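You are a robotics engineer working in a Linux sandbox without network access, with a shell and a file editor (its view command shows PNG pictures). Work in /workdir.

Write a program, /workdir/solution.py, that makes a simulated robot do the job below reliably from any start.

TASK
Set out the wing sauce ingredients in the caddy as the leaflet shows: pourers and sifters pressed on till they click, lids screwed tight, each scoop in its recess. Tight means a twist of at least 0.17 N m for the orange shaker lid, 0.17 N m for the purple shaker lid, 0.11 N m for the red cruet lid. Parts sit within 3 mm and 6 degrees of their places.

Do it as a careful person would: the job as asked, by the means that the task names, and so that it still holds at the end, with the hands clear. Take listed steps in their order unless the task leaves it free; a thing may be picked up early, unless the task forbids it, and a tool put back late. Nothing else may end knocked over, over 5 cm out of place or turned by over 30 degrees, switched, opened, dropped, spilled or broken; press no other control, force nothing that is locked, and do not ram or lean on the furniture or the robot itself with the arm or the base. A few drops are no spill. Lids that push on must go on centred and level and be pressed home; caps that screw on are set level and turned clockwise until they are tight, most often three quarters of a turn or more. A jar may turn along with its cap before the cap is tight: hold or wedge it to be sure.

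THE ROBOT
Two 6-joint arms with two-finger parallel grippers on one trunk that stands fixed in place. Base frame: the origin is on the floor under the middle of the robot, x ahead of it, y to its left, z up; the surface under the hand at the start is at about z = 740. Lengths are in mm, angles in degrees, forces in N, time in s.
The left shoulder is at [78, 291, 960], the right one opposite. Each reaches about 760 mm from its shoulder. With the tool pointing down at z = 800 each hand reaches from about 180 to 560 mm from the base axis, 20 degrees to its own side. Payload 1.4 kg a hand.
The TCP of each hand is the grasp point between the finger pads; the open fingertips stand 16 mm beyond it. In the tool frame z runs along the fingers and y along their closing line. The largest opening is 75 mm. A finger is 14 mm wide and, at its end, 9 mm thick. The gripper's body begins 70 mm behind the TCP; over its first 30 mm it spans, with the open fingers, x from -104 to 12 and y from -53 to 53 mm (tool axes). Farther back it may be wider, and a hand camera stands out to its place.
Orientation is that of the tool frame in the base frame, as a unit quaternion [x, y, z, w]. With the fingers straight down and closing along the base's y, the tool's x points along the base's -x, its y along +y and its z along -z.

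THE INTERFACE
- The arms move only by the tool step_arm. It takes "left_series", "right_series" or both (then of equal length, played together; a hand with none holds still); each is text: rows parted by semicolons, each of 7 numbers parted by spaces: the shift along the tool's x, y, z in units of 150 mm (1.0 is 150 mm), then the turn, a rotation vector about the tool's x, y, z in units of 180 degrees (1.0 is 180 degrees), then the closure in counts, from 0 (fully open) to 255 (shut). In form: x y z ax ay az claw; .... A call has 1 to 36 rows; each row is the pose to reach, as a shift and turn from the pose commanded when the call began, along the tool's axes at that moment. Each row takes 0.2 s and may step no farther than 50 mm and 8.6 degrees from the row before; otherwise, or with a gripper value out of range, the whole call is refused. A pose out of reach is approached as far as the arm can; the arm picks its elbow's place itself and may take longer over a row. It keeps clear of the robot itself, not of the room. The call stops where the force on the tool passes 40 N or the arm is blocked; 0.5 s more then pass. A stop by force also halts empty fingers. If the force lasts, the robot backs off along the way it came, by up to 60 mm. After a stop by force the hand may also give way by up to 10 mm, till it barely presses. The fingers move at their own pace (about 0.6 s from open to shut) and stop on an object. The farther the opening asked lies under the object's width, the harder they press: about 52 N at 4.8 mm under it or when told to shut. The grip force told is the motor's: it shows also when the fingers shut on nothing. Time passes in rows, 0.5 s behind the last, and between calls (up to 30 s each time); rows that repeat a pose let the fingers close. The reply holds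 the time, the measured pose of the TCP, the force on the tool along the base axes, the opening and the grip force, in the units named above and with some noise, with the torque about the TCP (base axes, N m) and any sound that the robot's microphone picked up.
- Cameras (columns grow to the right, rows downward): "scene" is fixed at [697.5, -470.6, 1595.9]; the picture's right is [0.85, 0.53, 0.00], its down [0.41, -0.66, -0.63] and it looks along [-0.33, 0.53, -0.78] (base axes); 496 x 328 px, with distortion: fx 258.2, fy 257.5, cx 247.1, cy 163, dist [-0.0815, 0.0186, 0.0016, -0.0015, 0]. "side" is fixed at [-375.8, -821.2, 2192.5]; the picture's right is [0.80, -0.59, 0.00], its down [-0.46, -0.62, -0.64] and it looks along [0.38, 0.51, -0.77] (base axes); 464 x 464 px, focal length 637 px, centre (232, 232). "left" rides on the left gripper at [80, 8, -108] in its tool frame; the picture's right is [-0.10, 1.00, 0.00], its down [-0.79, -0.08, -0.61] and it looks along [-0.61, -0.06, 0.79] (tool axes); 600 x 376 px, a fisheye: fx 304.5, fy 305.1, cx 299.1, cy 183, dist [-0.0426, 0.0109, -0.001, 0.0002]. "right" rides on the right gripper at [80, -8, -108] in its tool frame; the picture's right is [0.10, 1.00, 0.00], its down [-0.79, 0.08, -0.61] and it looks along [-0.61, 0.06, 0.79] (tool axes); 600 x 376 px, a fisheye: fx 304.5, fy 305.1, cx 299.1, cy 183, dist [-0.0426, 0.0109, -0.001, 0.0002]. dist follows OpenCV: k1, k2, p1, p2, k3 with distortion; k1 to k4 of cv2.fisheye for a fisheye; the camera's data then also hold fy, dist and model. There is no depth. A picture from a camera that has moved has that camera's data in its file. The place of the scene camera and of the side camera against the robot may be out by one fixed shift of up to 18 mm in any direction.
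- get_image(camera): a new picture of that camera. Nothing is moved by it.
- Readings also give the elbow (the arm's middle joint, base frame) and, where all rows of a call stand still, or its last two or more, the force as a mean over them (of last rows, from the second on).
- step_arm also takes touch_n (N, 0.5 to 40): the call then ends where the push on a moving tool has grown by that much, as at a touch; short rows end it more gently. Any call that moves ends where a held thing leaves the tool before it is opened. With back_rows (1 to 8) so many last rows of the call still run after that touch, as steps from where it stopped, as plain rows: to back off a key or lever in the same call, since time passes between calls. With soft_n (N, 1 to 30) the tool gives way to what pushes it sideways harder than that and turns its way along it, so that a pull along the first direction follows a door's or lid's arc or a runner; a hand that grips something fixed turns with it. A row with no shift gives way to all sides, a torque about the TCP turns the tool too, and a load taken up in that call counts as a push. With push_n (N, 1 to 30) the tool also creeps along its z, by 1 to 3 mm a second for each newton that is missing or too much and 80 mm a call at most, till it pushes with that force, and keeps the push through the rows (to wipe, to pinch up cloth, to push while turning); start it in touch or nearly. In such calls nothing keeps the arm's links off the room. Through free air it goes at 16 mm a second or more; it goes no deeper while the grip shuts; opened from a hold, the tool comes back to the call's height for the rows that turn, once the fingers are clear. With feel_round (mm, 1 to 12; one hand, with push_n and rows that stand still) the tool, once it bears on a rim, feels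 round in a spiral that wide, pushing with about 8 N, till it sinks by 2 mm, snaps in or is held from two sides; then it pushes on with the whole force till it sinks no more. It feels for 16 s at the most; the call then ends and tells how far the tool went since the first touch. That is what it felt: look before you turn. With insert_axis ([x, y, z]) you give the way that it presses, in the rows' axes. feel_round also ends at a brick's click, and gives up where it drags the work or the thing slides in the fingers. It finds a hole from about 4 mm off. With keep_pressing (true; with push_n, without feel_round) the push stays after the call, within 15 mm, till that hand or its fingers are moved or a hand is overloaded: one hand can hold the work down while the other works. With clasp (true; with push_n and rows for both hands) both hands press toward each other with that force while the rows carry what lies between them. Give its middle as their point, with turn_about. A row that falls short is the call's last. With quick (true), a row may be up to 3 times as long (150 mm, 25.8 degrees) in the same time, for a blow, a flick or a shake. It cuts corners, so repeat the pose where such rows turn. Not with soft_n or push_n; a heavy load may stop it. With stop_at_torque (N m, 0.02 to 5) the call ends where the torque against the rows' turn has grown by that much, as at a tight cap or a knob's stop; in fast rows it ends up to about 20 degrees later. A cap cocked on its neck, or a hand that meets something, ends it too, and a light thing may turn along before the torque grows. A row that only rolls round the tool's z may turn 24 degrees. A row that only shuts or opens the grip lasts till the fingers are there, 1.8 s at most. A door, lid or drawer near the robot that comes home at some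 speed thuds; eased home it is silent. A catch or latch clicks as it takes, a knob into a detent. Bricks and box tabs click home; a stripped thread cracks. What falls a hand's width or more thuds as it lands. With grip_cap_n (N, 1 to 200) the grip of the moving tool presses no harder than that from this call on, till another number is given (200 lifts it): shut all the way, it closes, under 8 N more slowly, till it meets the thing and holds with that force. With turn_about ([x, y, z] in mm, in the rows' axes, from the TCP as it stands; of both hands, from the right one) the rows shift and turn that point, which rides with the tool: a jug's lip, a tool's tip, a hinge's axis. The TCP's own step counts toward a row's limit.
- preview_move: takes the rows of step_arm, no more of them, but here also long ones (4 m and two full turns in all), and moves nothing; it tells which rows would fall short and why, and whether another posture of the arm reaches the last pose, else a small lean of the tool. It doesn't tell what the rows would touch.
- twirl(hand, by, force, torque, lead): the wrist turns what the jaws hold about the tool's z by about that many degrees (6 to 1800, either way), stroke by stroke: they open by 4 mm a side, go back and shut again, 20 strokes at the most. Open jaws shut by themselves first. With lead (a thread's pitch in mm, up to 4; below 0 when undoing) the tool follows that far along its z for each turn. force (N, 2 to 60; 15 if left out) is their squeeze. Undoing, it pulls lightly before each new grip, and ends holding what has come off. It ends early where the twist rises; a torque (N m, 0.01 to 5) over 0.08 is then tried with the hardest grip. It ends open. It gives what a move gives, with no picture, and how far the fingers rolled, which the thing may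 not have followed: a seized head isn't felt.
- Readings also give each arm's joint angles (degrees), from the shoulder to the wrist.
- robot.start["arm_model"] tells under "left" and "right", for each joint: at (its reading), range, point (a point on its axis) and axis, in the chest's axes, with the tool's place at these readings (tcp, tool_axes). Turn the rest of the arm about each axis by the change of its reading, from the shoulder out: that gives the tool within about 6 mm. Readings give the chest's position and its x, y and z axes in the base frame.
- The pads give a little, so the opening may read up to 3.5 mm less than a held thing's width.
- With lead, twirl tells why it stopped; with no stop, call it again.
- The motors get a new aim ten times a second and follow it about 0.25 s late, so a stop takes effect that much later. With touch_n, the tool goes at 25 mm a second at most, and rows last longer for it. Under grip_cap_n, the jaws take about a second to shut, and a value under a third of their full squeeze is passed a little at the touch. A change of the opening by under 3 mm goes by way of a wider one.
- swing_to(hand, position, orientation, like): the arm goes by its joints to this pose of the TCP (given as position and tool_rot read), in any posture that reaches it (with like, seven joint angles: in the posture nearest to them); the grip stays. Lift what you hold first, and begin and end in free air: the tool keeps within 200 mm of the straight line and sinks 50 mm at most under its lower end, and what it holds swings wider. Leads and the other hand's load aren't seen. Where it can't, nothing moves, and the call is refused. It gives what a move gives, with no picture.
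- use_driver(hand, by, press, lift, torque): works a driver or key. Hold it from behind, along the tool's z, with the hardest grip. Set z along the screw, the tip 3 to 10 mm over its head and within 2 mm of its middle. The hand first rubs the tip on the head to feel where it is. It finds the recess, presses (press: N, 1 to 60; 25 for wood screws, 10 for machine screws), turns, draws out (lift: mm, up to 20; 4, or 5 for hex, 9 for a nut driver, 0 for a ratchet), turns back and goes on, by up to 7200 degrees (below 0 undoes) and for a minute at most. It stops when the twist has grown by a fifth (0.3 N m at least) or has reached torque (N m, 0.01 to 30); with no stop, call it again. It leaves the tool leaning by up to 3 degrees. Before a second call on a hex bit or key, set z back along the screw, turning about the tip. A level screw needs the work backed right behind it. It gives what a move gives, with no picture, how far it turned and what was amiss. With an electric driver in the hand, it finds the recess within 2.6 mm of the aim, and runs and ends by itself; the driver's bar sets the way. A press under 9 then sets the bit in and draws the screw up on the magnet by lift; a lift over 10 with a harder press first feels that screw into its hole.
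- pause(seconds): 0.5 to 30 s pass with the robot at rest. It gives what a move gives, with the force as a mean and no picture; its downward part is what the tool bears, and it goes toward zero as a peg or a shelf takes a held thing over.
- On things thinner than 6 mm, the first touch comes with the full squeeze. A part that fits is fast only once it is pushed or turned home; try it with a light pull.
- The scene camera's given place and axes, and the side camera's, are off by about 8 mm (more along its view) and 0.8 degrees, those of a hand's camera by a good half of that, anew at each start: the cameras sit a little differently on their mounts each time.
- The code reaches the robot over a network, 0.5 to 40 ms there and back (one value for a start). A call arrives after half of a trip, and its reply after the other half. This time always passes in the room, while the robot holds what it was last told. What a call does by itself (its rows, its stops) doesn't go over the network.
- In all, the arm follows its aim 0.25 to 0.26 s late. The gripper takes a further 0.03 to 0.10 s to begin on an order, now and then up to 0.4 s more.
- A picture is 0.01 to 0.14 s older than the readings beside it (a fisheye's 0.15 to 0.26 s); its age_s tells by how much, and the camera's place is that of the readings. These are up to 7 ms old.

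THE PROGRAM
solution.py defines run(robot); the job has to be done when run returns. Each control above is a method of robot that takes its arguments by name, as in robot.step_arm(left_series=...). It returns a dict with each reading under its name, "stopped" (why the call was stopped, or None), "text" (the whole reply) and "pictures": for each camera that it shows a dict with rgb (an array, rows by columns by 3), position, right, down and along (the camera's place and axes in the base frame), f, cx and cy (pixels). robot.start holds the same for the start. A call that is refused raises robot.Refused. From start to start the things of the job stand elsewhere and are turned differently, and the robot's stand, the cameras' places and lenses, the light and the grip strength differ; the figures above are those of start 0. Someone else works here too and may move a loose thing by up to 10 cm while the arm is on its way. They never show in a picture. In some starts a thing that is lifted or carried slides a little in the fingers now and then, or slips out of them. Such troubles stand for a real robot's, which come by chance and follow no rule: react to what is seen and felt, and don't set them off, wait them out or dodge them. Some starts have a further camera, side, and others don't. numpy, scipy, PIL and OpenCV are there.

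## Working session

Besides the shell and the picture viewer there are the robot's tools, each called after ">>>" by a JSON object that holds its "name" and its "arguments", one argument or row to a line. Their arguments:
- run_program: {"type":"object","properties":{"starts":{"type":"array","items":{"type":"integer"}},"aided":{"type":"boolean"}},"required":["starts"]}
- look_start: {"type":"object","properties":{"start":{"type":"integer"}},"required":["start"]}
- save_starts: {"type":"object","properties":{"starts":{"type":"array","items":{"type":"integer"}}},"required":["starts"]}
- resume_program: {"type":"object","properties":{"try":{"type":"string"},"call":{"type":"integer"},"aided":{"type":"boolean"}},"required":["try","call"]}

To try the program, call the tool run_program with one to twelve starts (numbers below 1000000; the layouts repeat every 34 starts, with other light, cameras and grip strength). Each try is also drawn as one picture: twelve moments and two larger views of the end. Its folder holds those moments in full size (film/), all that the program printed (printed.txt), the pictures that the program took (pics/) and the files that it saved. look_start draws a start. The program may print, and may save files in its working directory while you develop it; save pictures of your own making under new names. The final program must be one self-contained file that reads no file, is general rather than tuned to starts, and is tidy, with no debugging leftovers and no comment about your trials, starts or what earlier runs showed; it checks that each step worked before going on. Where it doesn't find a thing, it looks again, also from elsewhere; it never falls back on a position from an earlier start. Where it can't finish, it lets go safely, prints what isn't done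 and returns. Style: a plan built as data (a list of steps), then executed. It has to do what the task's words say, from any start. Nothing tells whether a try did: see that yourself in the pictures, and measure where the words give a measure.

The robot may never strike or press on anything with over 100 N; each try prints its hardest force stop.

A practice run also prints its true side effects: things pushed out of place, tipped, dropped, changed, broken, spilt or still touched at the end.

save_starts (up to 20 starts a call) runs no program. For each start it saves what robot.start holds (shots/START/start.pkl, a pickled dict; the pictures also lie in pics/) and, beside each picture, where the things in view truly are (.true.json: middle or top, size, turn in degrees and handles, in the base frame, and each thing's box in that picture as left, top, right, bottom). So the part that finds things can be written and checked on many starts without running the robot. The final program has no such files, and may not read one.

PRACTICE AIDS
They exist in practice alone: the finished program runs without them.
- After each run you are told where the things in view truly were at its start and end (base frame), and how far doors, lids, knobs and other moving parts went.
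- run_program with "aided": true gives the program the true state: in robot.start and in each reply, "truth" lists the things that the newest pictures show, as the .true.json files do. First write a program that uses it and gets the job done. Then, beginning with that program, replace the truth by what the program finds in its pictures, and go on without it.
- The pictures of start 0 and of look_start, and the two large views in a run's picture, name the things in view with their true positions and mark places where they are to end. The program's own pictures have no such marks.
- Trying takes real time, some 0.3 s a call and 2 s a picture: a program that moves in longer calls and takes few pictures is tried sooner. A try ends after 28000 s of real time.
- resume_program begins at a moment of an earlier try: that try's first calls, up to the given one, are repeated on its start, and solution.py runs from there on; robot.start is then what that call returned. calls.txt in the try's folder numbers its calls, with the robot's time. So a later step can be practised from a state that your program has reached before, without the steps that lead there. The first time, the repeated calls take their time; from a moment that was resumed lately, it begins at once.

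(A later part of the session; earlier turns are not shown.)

View /workdir/runs/030_start0/film.png

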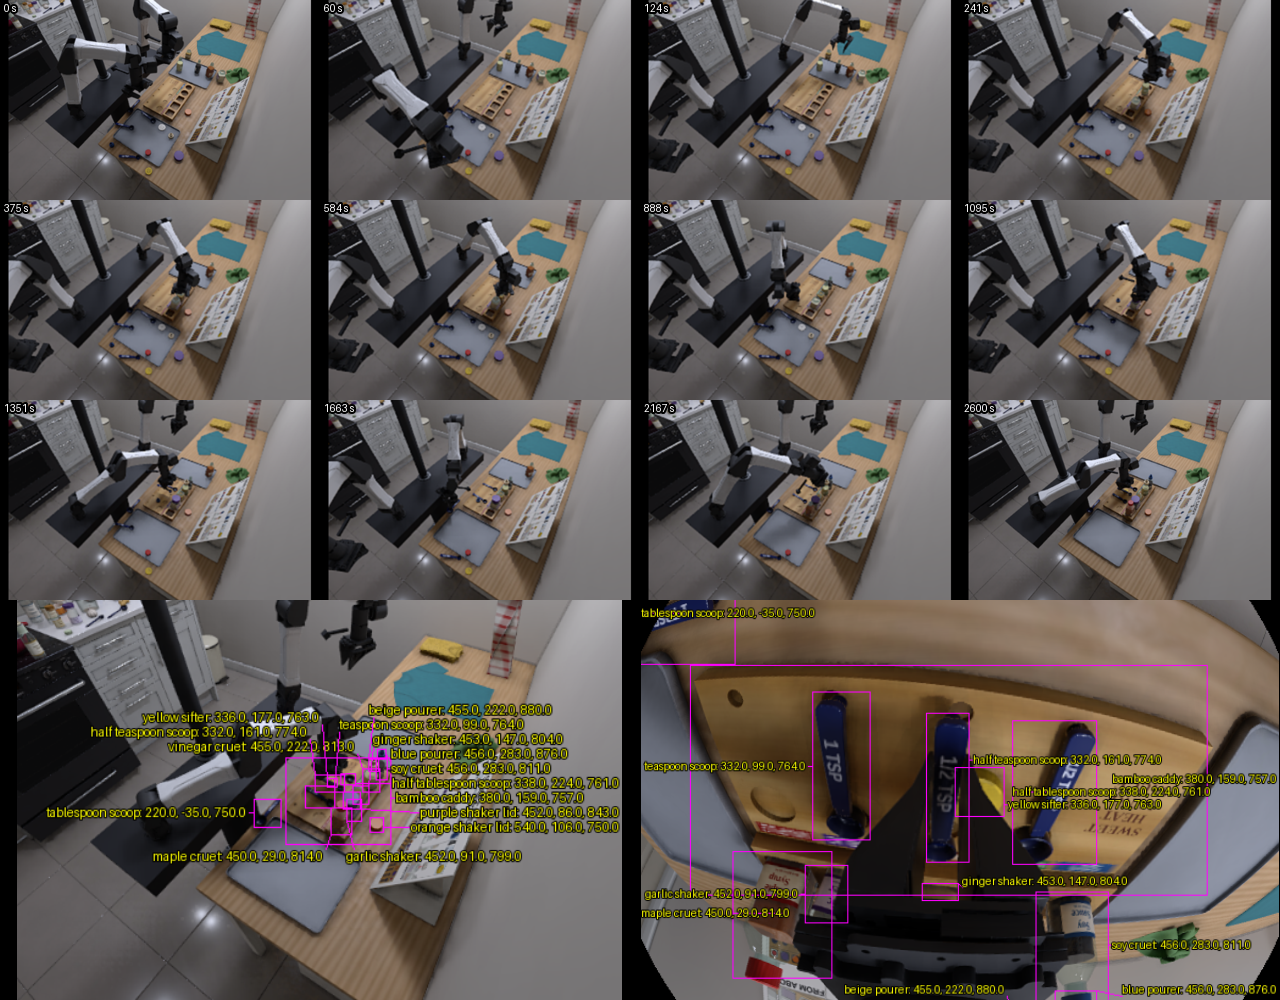

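```bash
cd /workdir && grep -v "^CK\|caddy sup" runs/030_start0/printed.txt | awk '$1+0>=355 || $1+0==0' | sed -n 8,250p | cut -c1-190
```

```text
356 take ginger left
359    see ginger ok sup 0.69 seen 0.89 ch [-0.2  0.6 -0.7 -0.  -0.   0.2] lean 0.4 err [ 1.5  1.7 -4.4]
364    see ginger ok sup 0.71 seen 0.88 ch [-0.1  0.3  0.4 -0.1  0.  -0.1] lean 0.4 err [ 1.4  2.  -3.9]
368   closed off [1.  1.4 3.3] opening 33.9 / 36.1 F [-0.8  0.4  1.8]
370    see ginger ok sup 0.69 seen 0.75 ch [ 1.8  0.8  0.8 -0.4  0.6 -0.8] lean 1.0 err [ 0.6  2.5 -4.4]
371   taken stance [446. 167. 874. -32.  10.] open 33.9 in hand [12.3 -0.7 92.7] F [-0.6  0.2 -1.7] true [-3.3 75.  44. ] yaw -2 tilt 2
374    see ginger ok sup 0.71 seen 0.88 ch [ 1.8 -1.7 -0.3 -1.7 -1.1 -0.8] lean 1.7 err [ 2.5  0.7 -3.4]
377    see ginger ok sup 0.72 seen 0.87 ch [-0.1  0.  -0.   0.   0.1 -0.1] lean 0.3 err [ 2.1  1.9 -3.4]
378   approach off [ 0.3  0.  28.4  0.1 -0.2  0. ] push 0.4 heard '' stop None [-30.  11.] true [-5.2 70.9 42. ] yaw -1 tilt 1
386   descend off [ 0.6  2.3 -3.9  0.4 -0.2  0. ] push 4.7 heard '' stop None  true [-4.3 72.9 10. ] yaw -1 tilt 1
388   let_go off [-0.1 -0.6 -5.5 -0.2 -0.1 -0.1] push 0.1 heard '' stop None  true [-3.3 73.  10. ] yaw -1 tilt 0
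391    see ginger ok sup 0.73 seen 0.89 ch [ 1.3  0.6 -3.4 -0.4 -0.1 -0.3] lean 0.4 err [ 1.7  1.9 -3.4]
391   left True [ 1.3  0.6 -3.4 -0.4 -0.1 -0.4] true [-3.3 73.  10. ] yaw -1 tilt 0 seat [-2.9 74.2 10. ]
ginger shaker: it does not sit right
392 STEP set_in ginger shaker False 212 calls cpu 32
392 take maple left
395    caddy --
395    see maple ok sup 0.80 seen 0.92 ch [-4.   2.9 -1.3 -0.  -0.1  0.3] lean 0.1 err [-1.5 -1.2 -1.3]
399    see maple ok sup 0.77 seen 1.00 ch [-0.  -0.3  0.7 -0.1 -0.   0.1] lean 0.2 err [-1.4 -0.9 -0.6]
403   closed off [0.5 0.5 0.1] opening 21.9 / 23.1 F [-0.3 -0.2  0.5]
405    see maple ok sup 0.78 seen 0.81 ch [-0.3 -0.2 -0.2 -0.1 -0.1  0.1] lean 0.3 err [-1.6 -1.1 -0.6]
406   taken stance [517. 505. 909.   6.  21.] open 21.9 in hand [ 41.1  -0.4 121. ] F [-1.  -0.4 -3.2] true [-343.6  145.    41. ] yaw 150 tilt 1
409    caddy --
409    caddy --
409   approach off [ 0.  -4.4 62.3 -0.8  0.  -0.2] push 1.1 heard '' stop None [ 4. 20.] true [132.8  72.3  73. ] yaw 89 tilt 1
maple cruet: the caddy does not show where it should be
413    caddy --
413    caddy --
413   approach off [-1.9  1.4 59.   0.   0.4 -0. ] push 1.2 heard '' stop None [ 4. 19.] true [126.8  71.2  69. ] yaw 89 tilt 1
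maple cruet: the caddy does not show where it should be
417    caddy --
417    caddy --
417   approach off [-1.8  0.7 56.8  0.2  0.7 -0. ] push 1.0 heard '' stop None [ 4. 19.] true [127.8  71.2  67. ] yaw 89 tilt 1
maple cruet: the caddy does not show where it should be
421    caddy --
421    caddy --
421   approach off [-1.8  0.7 58.7 -0.1  0.1 -0. ] push 1.1 heard '' stop None [ 4. 20.] true [126.8  71.2  69. ] yaw 89 tilt 0
maple cruet: the caddy does not show where it should be
422   approach off [-0.7 -1.1 99.3 -0.1 -0.3 90. ] push 0.1 heard '' stop None [ 4. 20.] true [126.8  70.2 110. ] yaw 89 tilt 0
maple cruet: there is no free way
426    caddy --
426    caddy --
426   approach off [-3.7 -0.5 57.3  0.   0.3 -0.1] push 1.0 heard '' stop None [ 4. 19.] true [128.8  69.3  68. ] yaw 89 tilt 1
maple cruet: the caddy does not show where it should be
430    caddy --
430    see maple ok sup 0.71 seen 0.81 ch [ 0.4 -0.1 -0.1 -0.  -0.1 -0.1] lean 1.4 err [-1.4  0.6 -0. ]
433    caddy --
433    see maple ok sup 0.77 seen 0.81 ch [-0.  -0.  -0.1 -0.  -0.  -0. ] lean 0.6 err [ 0.2 -0.3 -0. ]
433   approach off [-1.4  2.9 10.   0.4  0.4 -0.3] push 1.0 heard '' stop None [ 5. 19.] true [-344.5  138.    14. ] yaw 150 tilt 1
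436   descend off [-0.7  0.6 -0.4  0.  -0.  -0.1] push 3.6 heard '' stop None  true [-344.5  139.     4. ] yaw 150 tilt 1
438   let_go off [-2.8  2.8 -3.   0.3  0.3  0. ] push 0.2 heard '' stop None  true [-344.5  139.     4. ] yaw 150 tilt 0
439 STEP set_in maple cruet False 47 calls cpu 11
439 take blue left
442    caddy --
442    see blue ok sup 0.83 seen 1.00 ch [ 3.7  1.4 -3.5 -0.   0.   0. ] lean 0.0 err [ 1.5  3.7 -3. ]
442    see ts NO sup 0.00 seen 0.00 ch [0. 0. 0. 0. 0. 0.] lean 0.2 err [ 2.7  2.3 -3.5]
448    see blue ok sup 0.64 seen 1.00 ch [-0.7  0.7  0.9  0.  -0.   0. ] lean 0.0 err [ 0.9  3.  -2. ]
453   closed off [ 0.7 -0.8  0.2] opening 24.4 / 26.0 F [-0.2  0.5  0. ]
455    see blue ok sup 0.61 seen 0.79 ch [ 0.6 -1.8  0.5  4.5 -0.3  0. ] lean 4.6 err [ 2.   3.6 -2.2]
456   taken stance [ 271. -304.  790.    1.   41.] open 24.4 in hand [ 7.3 -0.  18.6] F [ 0.2 -0.8 -0.6] true [471.7 -93.8  32.5] yaw -151 tilt 0
459    caddy --
459    caddy --
459   approach off [-0.5  1.4 42.3  0.8 -1.8 -0.2] push -0.1 heard '' stop None [ 1. 45.] true [-126.3   70.8  164.5] yaw -82 tilt 4
blue pourer: the caddy does not show where it should be
463    see blue ok sup 0.63 seen 0.77 ch [-0.9  4.7  0.2  2.9  2.9  0. ] lean 3.5 err [-3.4 -1.   0.6]
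463    see soy ok sup 0.78 seen 0.64 ch [-0.4  1.  -0.1 -0.1 -0.  -0. ] lean 0.1 err [-0.9 -0.3 -0.1]
466    see blue ok sup 0.62 seen 0.77 ch [-0.1  0.2 -0.   0.2  0.1  0. ] lean 0.6 err [-1.7 -0.3 -0.4]
466    see soy ok sup 0.66 seen 0.79 ch [-0.2 -0.  -0.1 -0.  -0.  -0. ] lean 0.1 err [-1.  -0.5 -0.2]
467   approach off [-0.1 -0.5 14.7 -0.2  0.   0.3] push 0.3 heard '' stop None [-39.  49.] true [-125.3   73.8  136.5] yaw -122 tilt 8
469   descend off [ 2.4 -2.  11.7 -0.7 -1.1 -0.2] push 1.5 heard '' stop None  true [-125.4   76.8  133.5] yaw -122 tilt 9
469   STIR (4, 2.0)
471   descend off [ 2.9  0.1  1.7 -0.  -0.9  0.2] push 2.8 heard '' stop None  true [-126.3   75.8  123.5] yaw -122 tilt 8
480   press off [ 1.6 -0.6  2.6 -0.2 -0.6 -0.1] push 0.3 heard '' stop None  true [-126.3   74.8  123.5] yaw -122 tilt 8
blue pourer: it does not click
484    caddy --
484    caddy --
484   approach off [ 0.  -0.4 46.2  0.1  0.1 -0.3] push -0.0 heard '' stop None [-5. 49.] true [-125.3   75.8  167.5] yaw -87 tilt 8
blue pourer: the caddy does not show where it should be
488    see blue ok sup 0.67 seen 0.77 ch [-0.   0.1  0.   0.1  0.   0. ] lean 0.2 err [-2.3 -1.4 -0.2]
488    see soy ok sup 0.72 seen 0.56 ch [-0.1  1.   0.  -0.1 -0.   0. ] lean 0.1 err [-0.8 -1.   0. ]
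491    see blue ok sup 0.61 seen 0.78 ch [ 0.   0.1 -0.   0.1 -0.   0. ] lean 0.1 err [-1.9 -0.3  0.3]
491    see soy ok sup 0.64 seen 0.78 ch [ 0.1 -0.1 -0.   0.   0.   0. ] lean 0.1 err [-0.6 -1.  -0. ]
495   approach off [ 0.3 -0.4 15.3 -0.2 -0.3  0. ] push 0.2 heard '' stop None [-25.  50.] true [-125.3   74.8  136.5] yaw -107 tilt 8
499   descend off [ 3.1 -2.5  1.8 -0.8 -0.9  0. ] push 3.6 heard '' stop None  true [-125.4   77.8  124.5] yaw -107 tilt 9
508   press off [ 1.2 -1.9  2.6 -0.3 -0.3 -0. ] push 0.5 heard '' stop None  true [-124.3   75.8  124.5] yaw -107 tilt 8
blue pourer: it does not click
512    see blue ok sup 0.65 seen 0.78 ch [ 0.   0.1 -0.   0.   0.  -0. ] lean 0.3 err [-2.7 -0.  -0.2]
512    see soy ok sup 0.72 seen 0.58 ch [ 0.2  0.9 -0.  -0.1  0.  -0. ] lean 0.1 err [-1.5 -0.9 -0. ]
515    see blue ok sup 0.62 seen 0.78 ch [-0.1  0.  -0.   0.   0.  -0. ] lean 0.4 err [-3.  -0.7  0.3]
515    see soy ok sup 0.68 seen 0.79 ch [-0.1 -0.  -0.   0.  -0.  -0. ] lean 0.1 err [-1.5 -1.  -0.1]
516   approach off [ 0.1 -0.  14.3  0.   0.1  0.1] push 0.6 heard '' stop None [-45.  49.] true [-124.3   73.8  136.5] yaw -126 tilt 7
520   descend off [ 3.6 -1.1  2.  -0.3 -0.9 -0.2] push 2.6 heard '' stop None  true [-125.4   77.8  124.5] yaw -127 tilt 8
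529   press off [ 1.2 -0.1  2.9  0.  -0.3 -0.1] push -0.4 heard '' stop None  true [-124.3   74.8  124.5] yaw -126 tilt 7
blue pourer: it does not click
533    see blue ok sup 0.66 seen 0.78 ch [ 0.1  0.   0.   0.   0.  -0. ] lean 0.3 err [-2.1 -0.  -0.4]
533    see soy ok sup 0.72 seen 0.56 ch [ 0.2  0.7 -0.  -0.1  0.   0. ] lean 0.1 err [-1.3 -1.  -0. ]
536    see blue ok sup 0.59 seen 0.78 ch [-0.1  0.  -0.   0.  -0.  -0. ] lean 0.1 err [-2.5 -0.4  0.5]
536    see soy ok sup 0.69 seen 0.79 ch [-0.1  0.  -0.  -0.  -0.  -0. ] lean 0.1 err [-1.4 -1.1 -0. ]
540   approach off [ 0.1  0.5 14.6  0.1 -0.  -0. ] push 0.1 heard '' stop None [-45.  49.] true [-124.3   73.8  135.5] yaw -126 tilt 7
544   descend off [ 2.2 -0.4  2.1 -0.2 -0.8 -0. ] push 3.0 heard '' stop None  true [-125.3   75.8  123.5] yaw -126 tilt 8
553   press off [ 0.9 -0.6  2.4 -0.3 -0.3 -0.2] push 0.6 heard '' stop None  true [-124.3   74.8  123.5] yaw -126 tilt 7
blue pourer: it does not click
558    see blue ok sup 0.49 seen 0.77 ch [-0.1  0.1 -0.2  0.  -0.   0. ] lean 0.9 err [ 1.  -0.4 -0.3]
561    see blue ok sup 0.51 seen 0.77 ch [ 0.1  0.1 -0.   0.   0.  -0. ] lean 0.3 err [ 0.7 -0.9 -0.1]
561   approach off [-0.3  1.1 11.4  0.1  0.3 -0.1] push 0.3 heard '' stop None [76. 49.] true [ 85.8 -44.5  29.5] yaw -45 tilt 7
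565   descend off [ 0.7  0.3  0.2 -0.  -0.3 -0. ] push 3.0 heard '' stop None  true [ 84.8 -44.5  19.5] yaw -45 tilt 7
567   let_go off [ 1.1  0.2  0.2 -0.1 -0.3 -0. ] push 0.2 heard '' stop None  true [ 83.8 -43.5  17.5] yaw -45 tilt 0
568 STEP press_on blue pourer False 129 calls cpu 17
568 take beige left
571    caddy --
571    see beige ok sup 0.83 seen 1.00 ch [ 1.5  1.4 -1.3  0.  -0.   0. ] lean 0.0 err [-0.5  4.4 -0.8]
571    see white NO sup 0.00 seen 0.00 ch [0. 0. 0. 0. 0. 0.] lean 0.0 err [ 1.7  4.5 -1.3]
571    see hTB NO sup 0.00 seen 0.00 ch [0. 0. 0. 0. 0. 0.] lean 0.7 err [ 1.6  7.4 -1.3]
577    see beige ok sup 0.74 seen 1.00 ch [-0.1  0.4  0.5 -0.   0.   0. ] lean 0.0 err [-0.8  4.3 -0.3]
582   closed off [ 1.  -0.9  0.9] opening 30.4 / 31.8 F [ 1.  -1.   0.6]
584    see beige ok sup 0.59 seen 0.79 ch [ 0.5 -0.2  0.1  0.   0.   0. ] lean 0.1 err [-1.7  3.9 -1.4]
585   taken stance [517. -86. 799.  30.  32.] open 30.4 in hand [ 7.4 -0.1 19.7] F [ 0.3 -0.2 -0.5] true [247.4 151.3  38.5] yaw -138 tilt 0
588    see beige ok sup 0.63 seen 0.79 ch [ 0.4  0.1  0.1 -0.  -0.  -0. ] lean 0.1 err [-1.2 -0.7  0.6]
588    see vinegar ok sup 0.86 seen 0.82 ch [-0.7  0.4 -0.1 -0.  -0.1 -0. ] lean 0.1 err [-1.  -1.1 -0.1]
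591    see beige ok sup 0.69 seen 0.79 ch [ 0.2 -0.  -0.   0.  -0.   0. ] lean 0.3 err [-1.2 -0.3  0.6]
591    see vinegar ok sup 0.80 seen 0.74 ch [-0.1 -0.1 -0.1  0.  -0.  -0. ] lean 0.1 err [-1.  -1.3 -0.2]
594   approach off [ 0.6 -0.4 14.6 -0.1  0.1  0. ] push -0.8 heard '' stop None [-10.  32.] true [-64.3  72.9 139.5] yaw -149 tilt 0
598   descend off [ 4.1  0.3  1.4  0.1 -1.   0.1] push 2.7 heard '' stop None  true [-64.3  75.9 126.5] yaw -149 tilt 1
604   press off [ 0.8 -0.2  0.5 -0.1 -0.1 -0. ] push -1.3 heard 'snap' stop None  true [-64.3  72.9 125.5] yaw -149 tilt 0
606   let_go off [ 0.4 -0.1  0.5  0.1 -0.2 -0. ] push -0.2 heard 'snap' stop None  true [-64.3  73.9 125.5] yaw -149 tilt 0
609    see beige ok sup 0.70 seen 1.00 ch [ 0.3  0.3  0.  -0.   0.   0. ] lean 0.0 err [-1.2 -0.9  0. ]
609   left True [ 0.3  0.3  0.  -0.   0.  -0. ] true [-64.3  73.9 125.5] yaw -149 tilt 0 seat [-65.3  72.6 125.5]
609 STEP press_on beige pourer True 41 calls cpu 7
609 take white left
612    caddy --
612    see white ok sup 0.81 seen 1.00 ch [-0.3  3.4 -0.9 -0.  -0.   0. ] lean 0.0 err [-0.9  3.2 -0.9]
618    see white ok sup 0.84 seen 1.00 ch [-0.   0.2  0.6 -0.  -0.   0. ] lean 0.1 err [-1.2  3.1 -0.3]
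622   closed off [-0.5  1.3 -1. ] opening 41.0 / 42.5 F [ 0.4 -0.3 -0. ]
624    see white ok sup 0.89 seen 0.69 ch [ 0.1 -0.5  0.6 -0.  -0.   0. ] lean 0.1 err [-1.2  3.8  0.3]
625   taken stance [444. -60. 795. -27.  19.] open 41.0 in hand [ 1.3 -0.  18. ] F [-0.4  0.1 -0.8] true [227.7  76.   37. ] yaw 2 tilt 1
628    see white ok sup 0.96 seen 0.69 ch [-0.  -0.1 -0.1 -0.  -0.  -0. ] lean 0.2 err [-1.3 -0.2  0.8]
628    see garlic ok sup 0.62 seen 0.85 ch [-0.1  0.4 -0.  -0.  -0.  -0.1] lean 0.0 err [-0.1  1.  -0. ]
631    see white ok sup 0.87 seen 0.69 ch [ 0.  -0.1 -0.  -0.  -0.  -0. ] lean 0.1 err [-0.7  0.7  1. ]
631    see garlic ok sup 0.72 seen 0.62 ch [-0. -0. -0. -0.  0. -0.] lean 0.0 err [-0.1  1.  -0.1]
632   approach off [-0.3  0.3  9.9 -0.1 -0.   0.3] push 0.3 heard 'snap' stop None [-14.  20.] true [ 62.7  73.1 108. ] yaw 31 tilt 0
635   descend off [ 0.4 -0.4  0.1 -0.1 -0.1 -0. ] push 5.0 heard '' stop None  true [62.7 74.1 98. ] yaw 31 tilt 0
641   press off [-0.4  0.5 -0.3 -0.   0.1 -0.1] push -1.8 heard 'snap' stop None  true [62.7 73.1 97. ] yaw 31 tilt 0
643   let_go off [-0.2  0.4 -0.8 -0.1  0.   0. ] push 0.2 heard 'snap' stop None  true [62.7 73.1 97. ] yaw 31 tilt 0
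646    see white ok sup 0.92 seen 1.00 ch [-0.4  1.6 -0.4 -0.  -0.  -0. ] lean 0.0 err [-1.2 -0.1  1.3]
646   left True [-0.4  1.6 -0.4 -0.  -0.  -0.1] true [62.7 73.1 97. ] yaw 31 tilt 0 seat [62.7 74.1 98.7]
646 STEP press_on white sifter True 37 calls cpu 6
646 take purple right
650    caddy --
650    see purple ok sup 0.93 seen 1.00 ch [-0.7 -0.8  0.9 -0.  -0.1  0. ] lean 0.1 err [0.3 3.3 0.9]
650    see red NO sup 0.00 seen 0.00 ch [0. 0. 0. 0. 0. 0.] lean 0.0 
654    see purple ok sup 0.94 seen 1.00 ch [-0.4  0.2  0.9 -0.  -0.1  0. ] lean 0.2 err [0.2 2.9 1.8]
659   closed off [-0.1  0.4 -1.8] opening 48.7 / 50.5 F [-0.4 -0.2  0.4]
661    see purple ok sup 0.96 seen 0.70 ch [ 0.1 -0.   0.1  0.  -0.1  0. ] lean 0.2 err [-0.5  2.1  2. ]
662   taken stance [ 609. -165.  795.   -4.   26.] open 48.7 in hand [ 5.3 -0.1 20.2] F [ 0.2  0.  -0.4] true [323.8 244.7  32. ] yaw 52 tilt 0
665    see purple ok sup 0.94 seen 0.70 ch [ 0.2  0.1  0.  -0.  -0.   0. ] lean 0.3 err [-0.8  0.2  1.1]
665    see white ok sup 0.75 seen 0.83 ch [-0.3 -0.4 -0.1  0.  -0.   0. ] lean 0.0 err [-0.7 -0.2  1.6]
668    see purple ok sup 0.91 seen 0.70 ch [-0.  -0.  -0.1  0.  -0.   0. ] lean 0.2 err [-0.5  0.1  0.4]
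668    see white ok sup 0.82 seen 0.52 ch [-0.1 -0.2 -0.1  0.  -0.   0. ] lean 0.0 err [-0.5 -0.1  1.5]
670   approach off [ 0.3 -0.  16.9  0.1 -0.   0. ] push -0.3 heard '' stop None [ 2. 26.] true [ 62.7  73.1 112. ] yaw 91 tilt 0
675   descend off [-0.8 -0.4 -0.6 -0.1 -0.2 -0.1] push 1.6 heard '' stop None  true [63.7 73.1 94. ] yaw 91 tilt 0
677   let_go off [ 0.5 -0.  -0.3 -0.1  0.   0. ] push 0.2 heard '' stop None  true [63.7 73.1 94. ] yaw 91 tilt 0
680    see purple ok sup 0.95 seen 1.00 ch [ 0.  -1.1 -0.1  0.  -0.  -0. ] lean 0.0 err [-0.7  0.5  0.5]
680   left True [ 0.  -1.1 -0.1  0.  -0.  -0. ] true [63.7 73.1 94. ] yaw 91 tilt 0 seat [62.3 73.  94.6]
684    see purple ok sup 0.86 seen 1.00 ch [-0.2 -0.5 -0.8 -0.   0.   0. ] lean 0.0 err [-0.2  0.6 -0.2]
684    see orange NO sup 0.00 seen 0.00 ch [0. 0. 0. 0. 0. 0.] lean 0.0 err [-0.6  1.4 -0.8]
684    see blue NO sup 0.00 seen 0.00 ch [0. 0. 0. 0. 0. 0.] lean 0.0 err [ 1.8 -2.  -0.3]
689    see purple ok sup 0.93 seen 1.00 ch [ 0.2 -0.   0.4  0.   0.   0. ] lean 0.0 err [-0.3  0.8  0.2]
692   closed off [0.3 0.1 0. ] opening 49.6 / 50.5 F [0.1 0.2 1.2]
775   twists 20:0.03 11:-0.01 4:0.03 -4:0.05 -12:0.06 -21:0.05 -28:0.06 -36:0.02 -44:0.01 -52:0.03 -60:0.01 -68:0.03 -76:0.05 -84:0.02 -93:0.03 20:0.04 12:0.06 4:0.05 -4:0.04 -12:0.07 -20:-0
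775 STEP screw_on purple shaker lid True 129 calls cpu 9
775 take hTB left
778    see hTB ok sup 0.71 seen 0.93 ch [-1.1 -1.2  0.9 -1.4  1.5  0.7] lean 2.6 err [0.2 2.6 0.9]
778    see TB NO sup 0.00 seen 0.00 ch [0. 0. 0. 0. 0. 0.] lean 0.2 err [4.  1.5 0.4]
782    see hTB ok sup 0.69 seen 0.81 ch [ 0.3  0.3 -0.3  0.1 -0.2 -0.1] lean 2.4 err [0.5 2.8 0.6]
785   closed off [-0.3  0.4 -0.6] opening 10.9 / 12.5 F [-0.1  0.2  0.5]
787    see hTB ok sup 0.63 seen 0.49 ch [ 0.7 -1.2  0.   0.5  0.1 -0.8] lean 2.3 err [1.1 0.1 0.5]
788   taken stance [343. -52. 804.  42.  24.] open 10.9 in hand [-23.3  -0.5  37.8] F [-0.1  0.4 -0.4] true [219.5  11.8  37. ] yaw -8 tilt 1
791    see hTB ok sup 0.68 seen 0.48 ch [ 0.2 -0.1  0.1  0.  -0.1 -0.1] lean 1.5 err [ 1.7 -1.9  2.4]
794    see hTB ok sup 0.68 seen 0.48 ch [ 0.1  0.   0.3  0.  -0.1 -0.1] lean 0.5 err [ 1.6 -1.8  2. ]
796   approach off [ 0.3  0.5 10.4  0.   0.  -0. ] push 0.3 heard 'snap' stop None [15. 25.] true [-65.   -0.6  20. ] yaw 1 tilt 2
799   descend off [ 0.4 -0.3  3.   0.  -0.2 -0.1] push 10.3 heard '' stop None  true [-64.3  -0.6  13. ] yaw 0 tilt 1
799   STIR (4, 2.0)
801   descend off [ 0.  -0.1  2.8 -0.1 -0.  -0. ] push 9.9 heard '' stop None  true [-65.3  -0.6  13. ] yaw 0 tilt 0
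801   STIR (6, 2.0)
803   descend off [ 0.3 -0.1  2.8 -0.1 -0.1 -0.1] push 10.2 heard '' stop None  true [-65.3  -0.6  13. ] yaw 0 tilt 0
805   let_go off [ 0.2 -0.3  1.5  0.1 -0.1 -0.1] push 0.6 heard '' stop None  true [-65.3  -0.6  13. ] yaw 0 tilt 0
808    see hTB ok sup 0.71 seen 0.74 ch [ 0.2  1.8  0.8 -0.1 -0.  -0.3] lean 0.1 err [ 1.6  0.6 -0.2]
808   left True [ 0.2  1.8  0.8 -0.1 -0.  -0.5] true [-65.3  -0.6  13. ] yaw 0 tilt 0 seat [-63.9  -1.8  12. ]
808 STEP set_in half tablespoon scoop True 33 calls cpu 7
808 take hts right
812    see hts ok sup 0.65 seen 1.00 ch [ 0.2 -1.3  0.2 -0.1  0.7 -1.2] lean 0.8 err [-0.6  6.1  0.2]
816    see hts ok sup 0.62 seen 0.94 ch [ 0.6 -0.2  0.4  0.2  0.4 -0.3] lean 1.2 err [0.1 6.2 0.6]
819   closed off [-1.  1. -1.] opening 11.5 / 12.5 F [0.  0.1 0.3]
821    see hts ok sup 0.63 seen 0.44 ch [ 0.1  0.1  0.2 -0.1  0.  -0.3] lean 1.2 err [0.2 5.4 0.8]
822   taken stance [ 394. -308.  797.   30.   20.] open 11.5 in hand [-37.6  -0.1  38.2] F [ 0.   0.4 -0.4] true [447.   68.1  33. ] yaw 29 tilt 0
825    see hts ok sup 0.68 seen 0.44 ch [-0.6 -5.4  2.7 -2.4  0.2  0.9] lean 2.6 err [ 0.6 -4.1  2.6]
828    see hts ok sup 0.67 seen 0.44 ch [ 0.1 -0.6  0.3 -0.1  0.1 -0.2] lean 0.5 err [ 0.7 -4.6  4.3]
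834   approach off [-1.3  0.5 11.9  0.1  0.3  0. ] push 1.6 heard '' stop None [-62.  23.] true [-5.3  2.4 20. ] yaw 0 tilt 2
835   descend off [-1.5  0.2 11.9  0.2  0.5  0.1] push 4.8 heard '' stop None  true [-5.3  2.4 20. ] yaw 0 tilt 2
835   STIR (4, 2.0)
837   descend off [-1.6 -1.2 10.7 -0.3  0.7  0. ] push 4.8 heard '' stop None  true [-4.5  2.4 19. ] yaw -1 tilt 2
837   STIR (6, 2.0)
839   descend off [-1.5 -1.2 10.6 -0.4  0.5  0.1] push 3.7 heard '' stop None  true [-4.5  2.4 19. ] yaw -1 tilt 1
half teaspoon scoop: it does not go in
843    see hts ok sup 0.74 seen 0.45 ch [ 0.1  0.4  0.4 -0.  -0.5 -0.1] lean 0.5 err [ 0.1 -4.1  4.5]
846    see hts ok sup 0.66 seen 0.45 ch [ 0.   0.1  0.  -0.  -0.  -0. ] lean 0.5 err [ 0.  -4.   5.2]
852   approach off [-1.7  0.1 11.9  0.2  0.6 -0. ] push 1.4 heard '' stop None [-62.  23.] true [-5.5  1.4 19. ] yaw -1 tilt 2
853   descend off [-1.7  0.2 11.6  0.1  0.3  0. ] push 3.5 heard '' stop None  true [-5.5  1.4 19. ] yaw -1 tilt 2
853   STIR (4, 2.0)
855   descend off [-2.5 -1.  10.4 -0.4  0.4  0.2] push 5.0 heard '' stop None  true [-6.2  1.4 19. ] yaw 0 tilt 1
855   STIR (6, 2.0)
857   descend off [-2.7 -1.5  9.9 -0.6  0.4  0.2] push 3.3 heard '' stop None  true [-6.2  1.4 18. ] yaw 0 tilt 0
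half teaspoon scoop: it does not go in
861    see hts ok sup 0.72 seen 0.43 ch [ 0.5 -0.5 -0.5 -1.   0.1 -0.3] lean 1.3 err [-0.1 -3.7  4.2]
864    see hts ok sup 0.73 seen 0.43 ch [ 0.2 -0.1 -0.2 -0.1 -0.8 -0. ] lean 1.0 err [ 1.5 -3.8  4.8]
870   approach off [-2.2 -0.2 12.3 -0.1  0.5  0.2] push 3.8 heard '' stop None [-61.  24.] true [-6.2  1.4 20. ] yaw 0 tilt 2
871   descend off [-2.1 -0.2 12.2  0.1  0.5  0. ] push 4.1 heard '' stop None  true [-6.2  1.4 20. ] yaw 0 tilt 2
871   STIR (4, 2.0)
873   descend off [-2.7 -0.7 11.5 -0.3  0.4  0.2] push 3.6 heard '' stop None  true [-6.2  1.4 19. ] yaw 0 tilt 1
873   STIR (6, 2.0)
875   descend off [-2.4 -0.5 11.4 -0.1  0.7  0.1] push 4.5 heard '' stop None  true [-6.2  1.4 19. ] yaw 0 tilt 2
half teaspoon scoop: it does not go in
879    see hts ok sup 0.74 seen 0.43 ch [ 0.4 -0.5 -1.2 -1.3 -0.2 -0.2] lean 1.2 err [ 1.1 -4.3  4.4]
882    see hts ok sup 0.73 seen 0.43 ch [ 0.1 -0.1  0.2  0.  -0.3  0. ] lean 0.5 err [ 1.3 -4.6  5.2]
888   approach off [-0.6  0.1 12.3  0.1  0.1  0.1] push 5.3 heard '' stop None [-61.  25.] true [-5.3  2.4 20. ] yaw 0 tilt 2
half teaspoon scoop: the hand met something
892    see hts ok sup 0.67 seen 0.43 ch [ 0.   0.1 -0.1 -0.  -0.3 -0. ] lean 0.7 err [ 1.3 -4.3  5.4]
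895    see hts ok sup 0.70 seen 0.44 ch [ 0.2 -0.3 -0.1  0.  -0.2 -0.1] lean 0.2 err [ 1.4 -5.1  4.8]
901   approach off [-1.7 -0.  12.1  0.2  0.5  0.1] push 1.9 heard '' stop None [-61.  25.] true [-6.3  4.4 20. ] yaw 0 tilt 3
902   descend off [-1.6  0.2 11.8  0.   0.3  0. ] push 3.3 heard '' stop None  true [-6.3  4.4 20. ] yaw 0 tilt 3
902   STIR (4, 2.0)
904   descend off [-1.2 -1.2 11.2 -0.2  0.6 -0. ] push 4.9 heard '' stop None  true [-5.3  3.4 19. ] yaw 0 tilt 2
904   STIR (6, 2.0)
906   descend off [-1.1 -1.8 10.8 -0.3  0.5  0.1] push 4.1 heard '' stop None  true [-5.3  3.4 19. ] yaw 0 tilt 2
half teaspoon scoop: it does not go in
910    see hts ok sup 0.62 seen 0.43 ch [-0.   0.2  0.  -0.  -0.1 -0. ] lean 1.4 err [ 2.2 -4.5  5.2]
913    see hts ok sup 0.68 seen 0.44 ch [ 0.1 -0.2 -0.3 -0.  -0.  -0.1] lean 0.5 err [ 1.9 -5.2  4.5]
919   approach off [-1.4  0.4 11.9  0.1  0.2  0.2] push 1.9 heard '' stop None [-61.  25.] true [-6.3  3.4 19. ] yaw 0 tilt 2
920   descend off [-1.5  0.3 11.6  0.1  0.3  0.1] push 3.7 heard '' stop None  true [-6.3  3.4 19. ] yaw 0 tilt 2
920   STIR (4, 2.0)
922   descend off [-0.8 -0.5 11.1  0.   0.3  0.1] push 3.6 heard '' stop None  true [-6.3  2.4 19. ] yaw 0 tilt 2
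922   STIR (6, 2.0)
924   descend off [-0.9 -1.9 10.3 -0.6  0.2  0.1] push 4.1 heard '' stop None  true [-5.3  2.4 19. ] yaw 0 tilt 2
```

```bash
cd /workdir && cat /tmp/det.txt | tail -10; ls -la --time-style=full-iso runs/030_start0 runs/030_start0/ck | cut -c24-; head -5 runs/030_start0/calls.txt; du -sh runs/030_start0/*
```

```text
start 19 21s 92s trays 2 leaf [737.  94.   1.]
68/ 0( 3) 70/ 0( 4) 70/ 0( 5) 60/ 0( 1) 65/ 0( 3) 74/ 0( 7) 71/ 0( 8) 84/ 0( 9) 83/ 0( 4) 80/ 0( 0) 86/ 0( 6) 89/ 0( 6) 65/61( 5) 71/54( 2) 64/55( 4) 69/45( 5) 
start 20 19s 82s trays 2 leaf [687. 173.   1.]
66/ 0( 2) 66/ 0( 3) 71/ 0( 1) 57/ 0( 4) 62/ 0( 4) 72/ 0( 5) 77/ 0( 2) 81/ 0( 2) 84/ 0( 2) 67/ 0( 0) 82/ 0( 4) 87/ 0( 2) 69/57( 3) 68/55( 5) 75/55( 2) 77/42( 3) 
start 26 13s 63s trays 2 leaf [732.  54.   0.]
69/ 0( 5) 74/ 0( 2) 65/ 0( 3) 63/ 0( 4) 65/35( 3) 68/ 0( 4) 73/ 0( 4) 81/ 0( 3) 77/ 0( 2) 72/ 0( 0) 89/ 0( 5) 81/ 0( 5) 67/57( 9) 64/54( 3) 70/60( 3) 70/48( 6) 
start 29 12s 70s trays 2 leaf [684. 106.   2.]
65/ 0(10) 69/ 0( 2) 77/ 0( 5) 62/ 0( 2) 64/ 0( 1) 77/ 0( 2) 74/ 0( 3) 83/ 0( 2) 81/ 0( 1) 67/ 0( 0) 87/ 0( 4) 84/ 0( 3) 69/63( 5) 71/58( 2) 75/62( 2) 74/51( 3) 
start 33 10s 66s trays 2 leaf [748. 125.  -2.]
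66/ 0( 2) 70/ 0( 3) 63/ 0( 5) 62/ 0( 3) 62/ 0( 7) 70/31( 5) 65/ 0( 1) 79/ 0( 1) 70/ 0( 0) 62/34( 0) 78/ 0( 2) 79/ 0( 2) 66/56( 2) 64/56( 1) 69/58( 2) 69/43( 4) 


nt    4096 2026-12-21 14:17:14.085888498 +0000 .
nt    4096 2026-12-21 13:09:48.337749063 +0000 ..
nt   32073 1970-01-01 00:00:00.000000000 +0000 calls.txt
nt    4096 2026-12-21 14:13:40.253881128 +0000 ck
nt    4096 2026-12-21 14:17:13.773888487 +0000 film
nt 1524061 1970-01-01 00:00:00.000000000 +0000 film.png
nt 2025425 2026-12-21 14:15:45.721885452 +0000 log.pkl
nt   20480 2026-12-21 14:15:45.557885446 +0000 pics
nt   71321 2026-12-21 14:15:45.737885453 +0000 printed.txt
nt    4096 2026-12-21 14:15:45.581885447 +0000 sh
nt  111889 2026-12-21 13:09:48.348587717 +0000 solution.py



t    4096 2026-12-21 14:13:40.253881128 +0000 .
t    4096 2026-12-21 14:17:14.085888498 +0000 ..
t   61763 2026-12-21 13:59:03.273850903 +0000 1022.pkl
t   61808 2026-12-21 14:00:41.913854303 +0000 1073.pkl
t   61167 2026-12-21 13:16:09.625762204 +0000 111.pkl
t   61853 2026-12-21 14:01:49.313856626 +0000 1114.pkl
t   59740 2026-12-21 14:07:37.269868618 +0000 1254.pkl
t   61991 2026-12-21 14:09:35.681872699 +0000 1303.pkl
t   59778 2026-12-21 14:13:40.257881128 +0000 1397.pkl
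t   61219 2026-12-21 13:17:52.517765750 +0000 146.pkl
t   61277 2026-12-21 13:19:29.077769078 +0000 180.pkl
t   59154 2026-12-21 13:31:05.454213172 +0000 392.pkl
t   59209 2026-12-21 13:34:06.825799329 +0000 439.pkl
t   59260 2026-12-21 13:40:12.869811945 +0000 568.pkl
t   61504 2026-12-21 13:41:28.228204381 +0000 609.pkl
t   61546 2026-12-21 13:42:33.608281148 +0000 646.pkl
t   61607 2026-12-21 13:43:33.757818868 +0000 680.pkl
t   61200 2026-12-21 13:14:19.829758420 +0000 74.pkl
t   59398 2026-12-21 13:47:38.049827288 +0000 775.pkl
t   61640 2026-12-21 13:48:55.280807286 +0000 808.pkl
t   59499 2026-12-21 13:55:23.103697746 +0000 935.pkl
t   61739 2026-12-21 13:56:49.001846276 +0000 973.pkl
t   59572 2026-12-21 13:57:44.643651497 +0000 986.pkl
t 1354701 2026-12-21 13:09:50.507060490 +0000 lens.pkl
1 3.6 s step_arm
2 7.6 s step_arm
3 8.6 s pause
4 8.6 s get_image
5 14.1 s step_arm
32K	runs/030_start0/calls.txt
2.6M	runs/030_start0/ck
2.9M	runs/030_start0/film
1.5M	runs/030_start0/film.png
2.0M	runs/030_start0/log.pkl
66M	runs/030_start0/pics
76K	runs/030_start0/printed.txt
66M	runs/030_start0/sh
112K	runs/030_start0/solution.py
```

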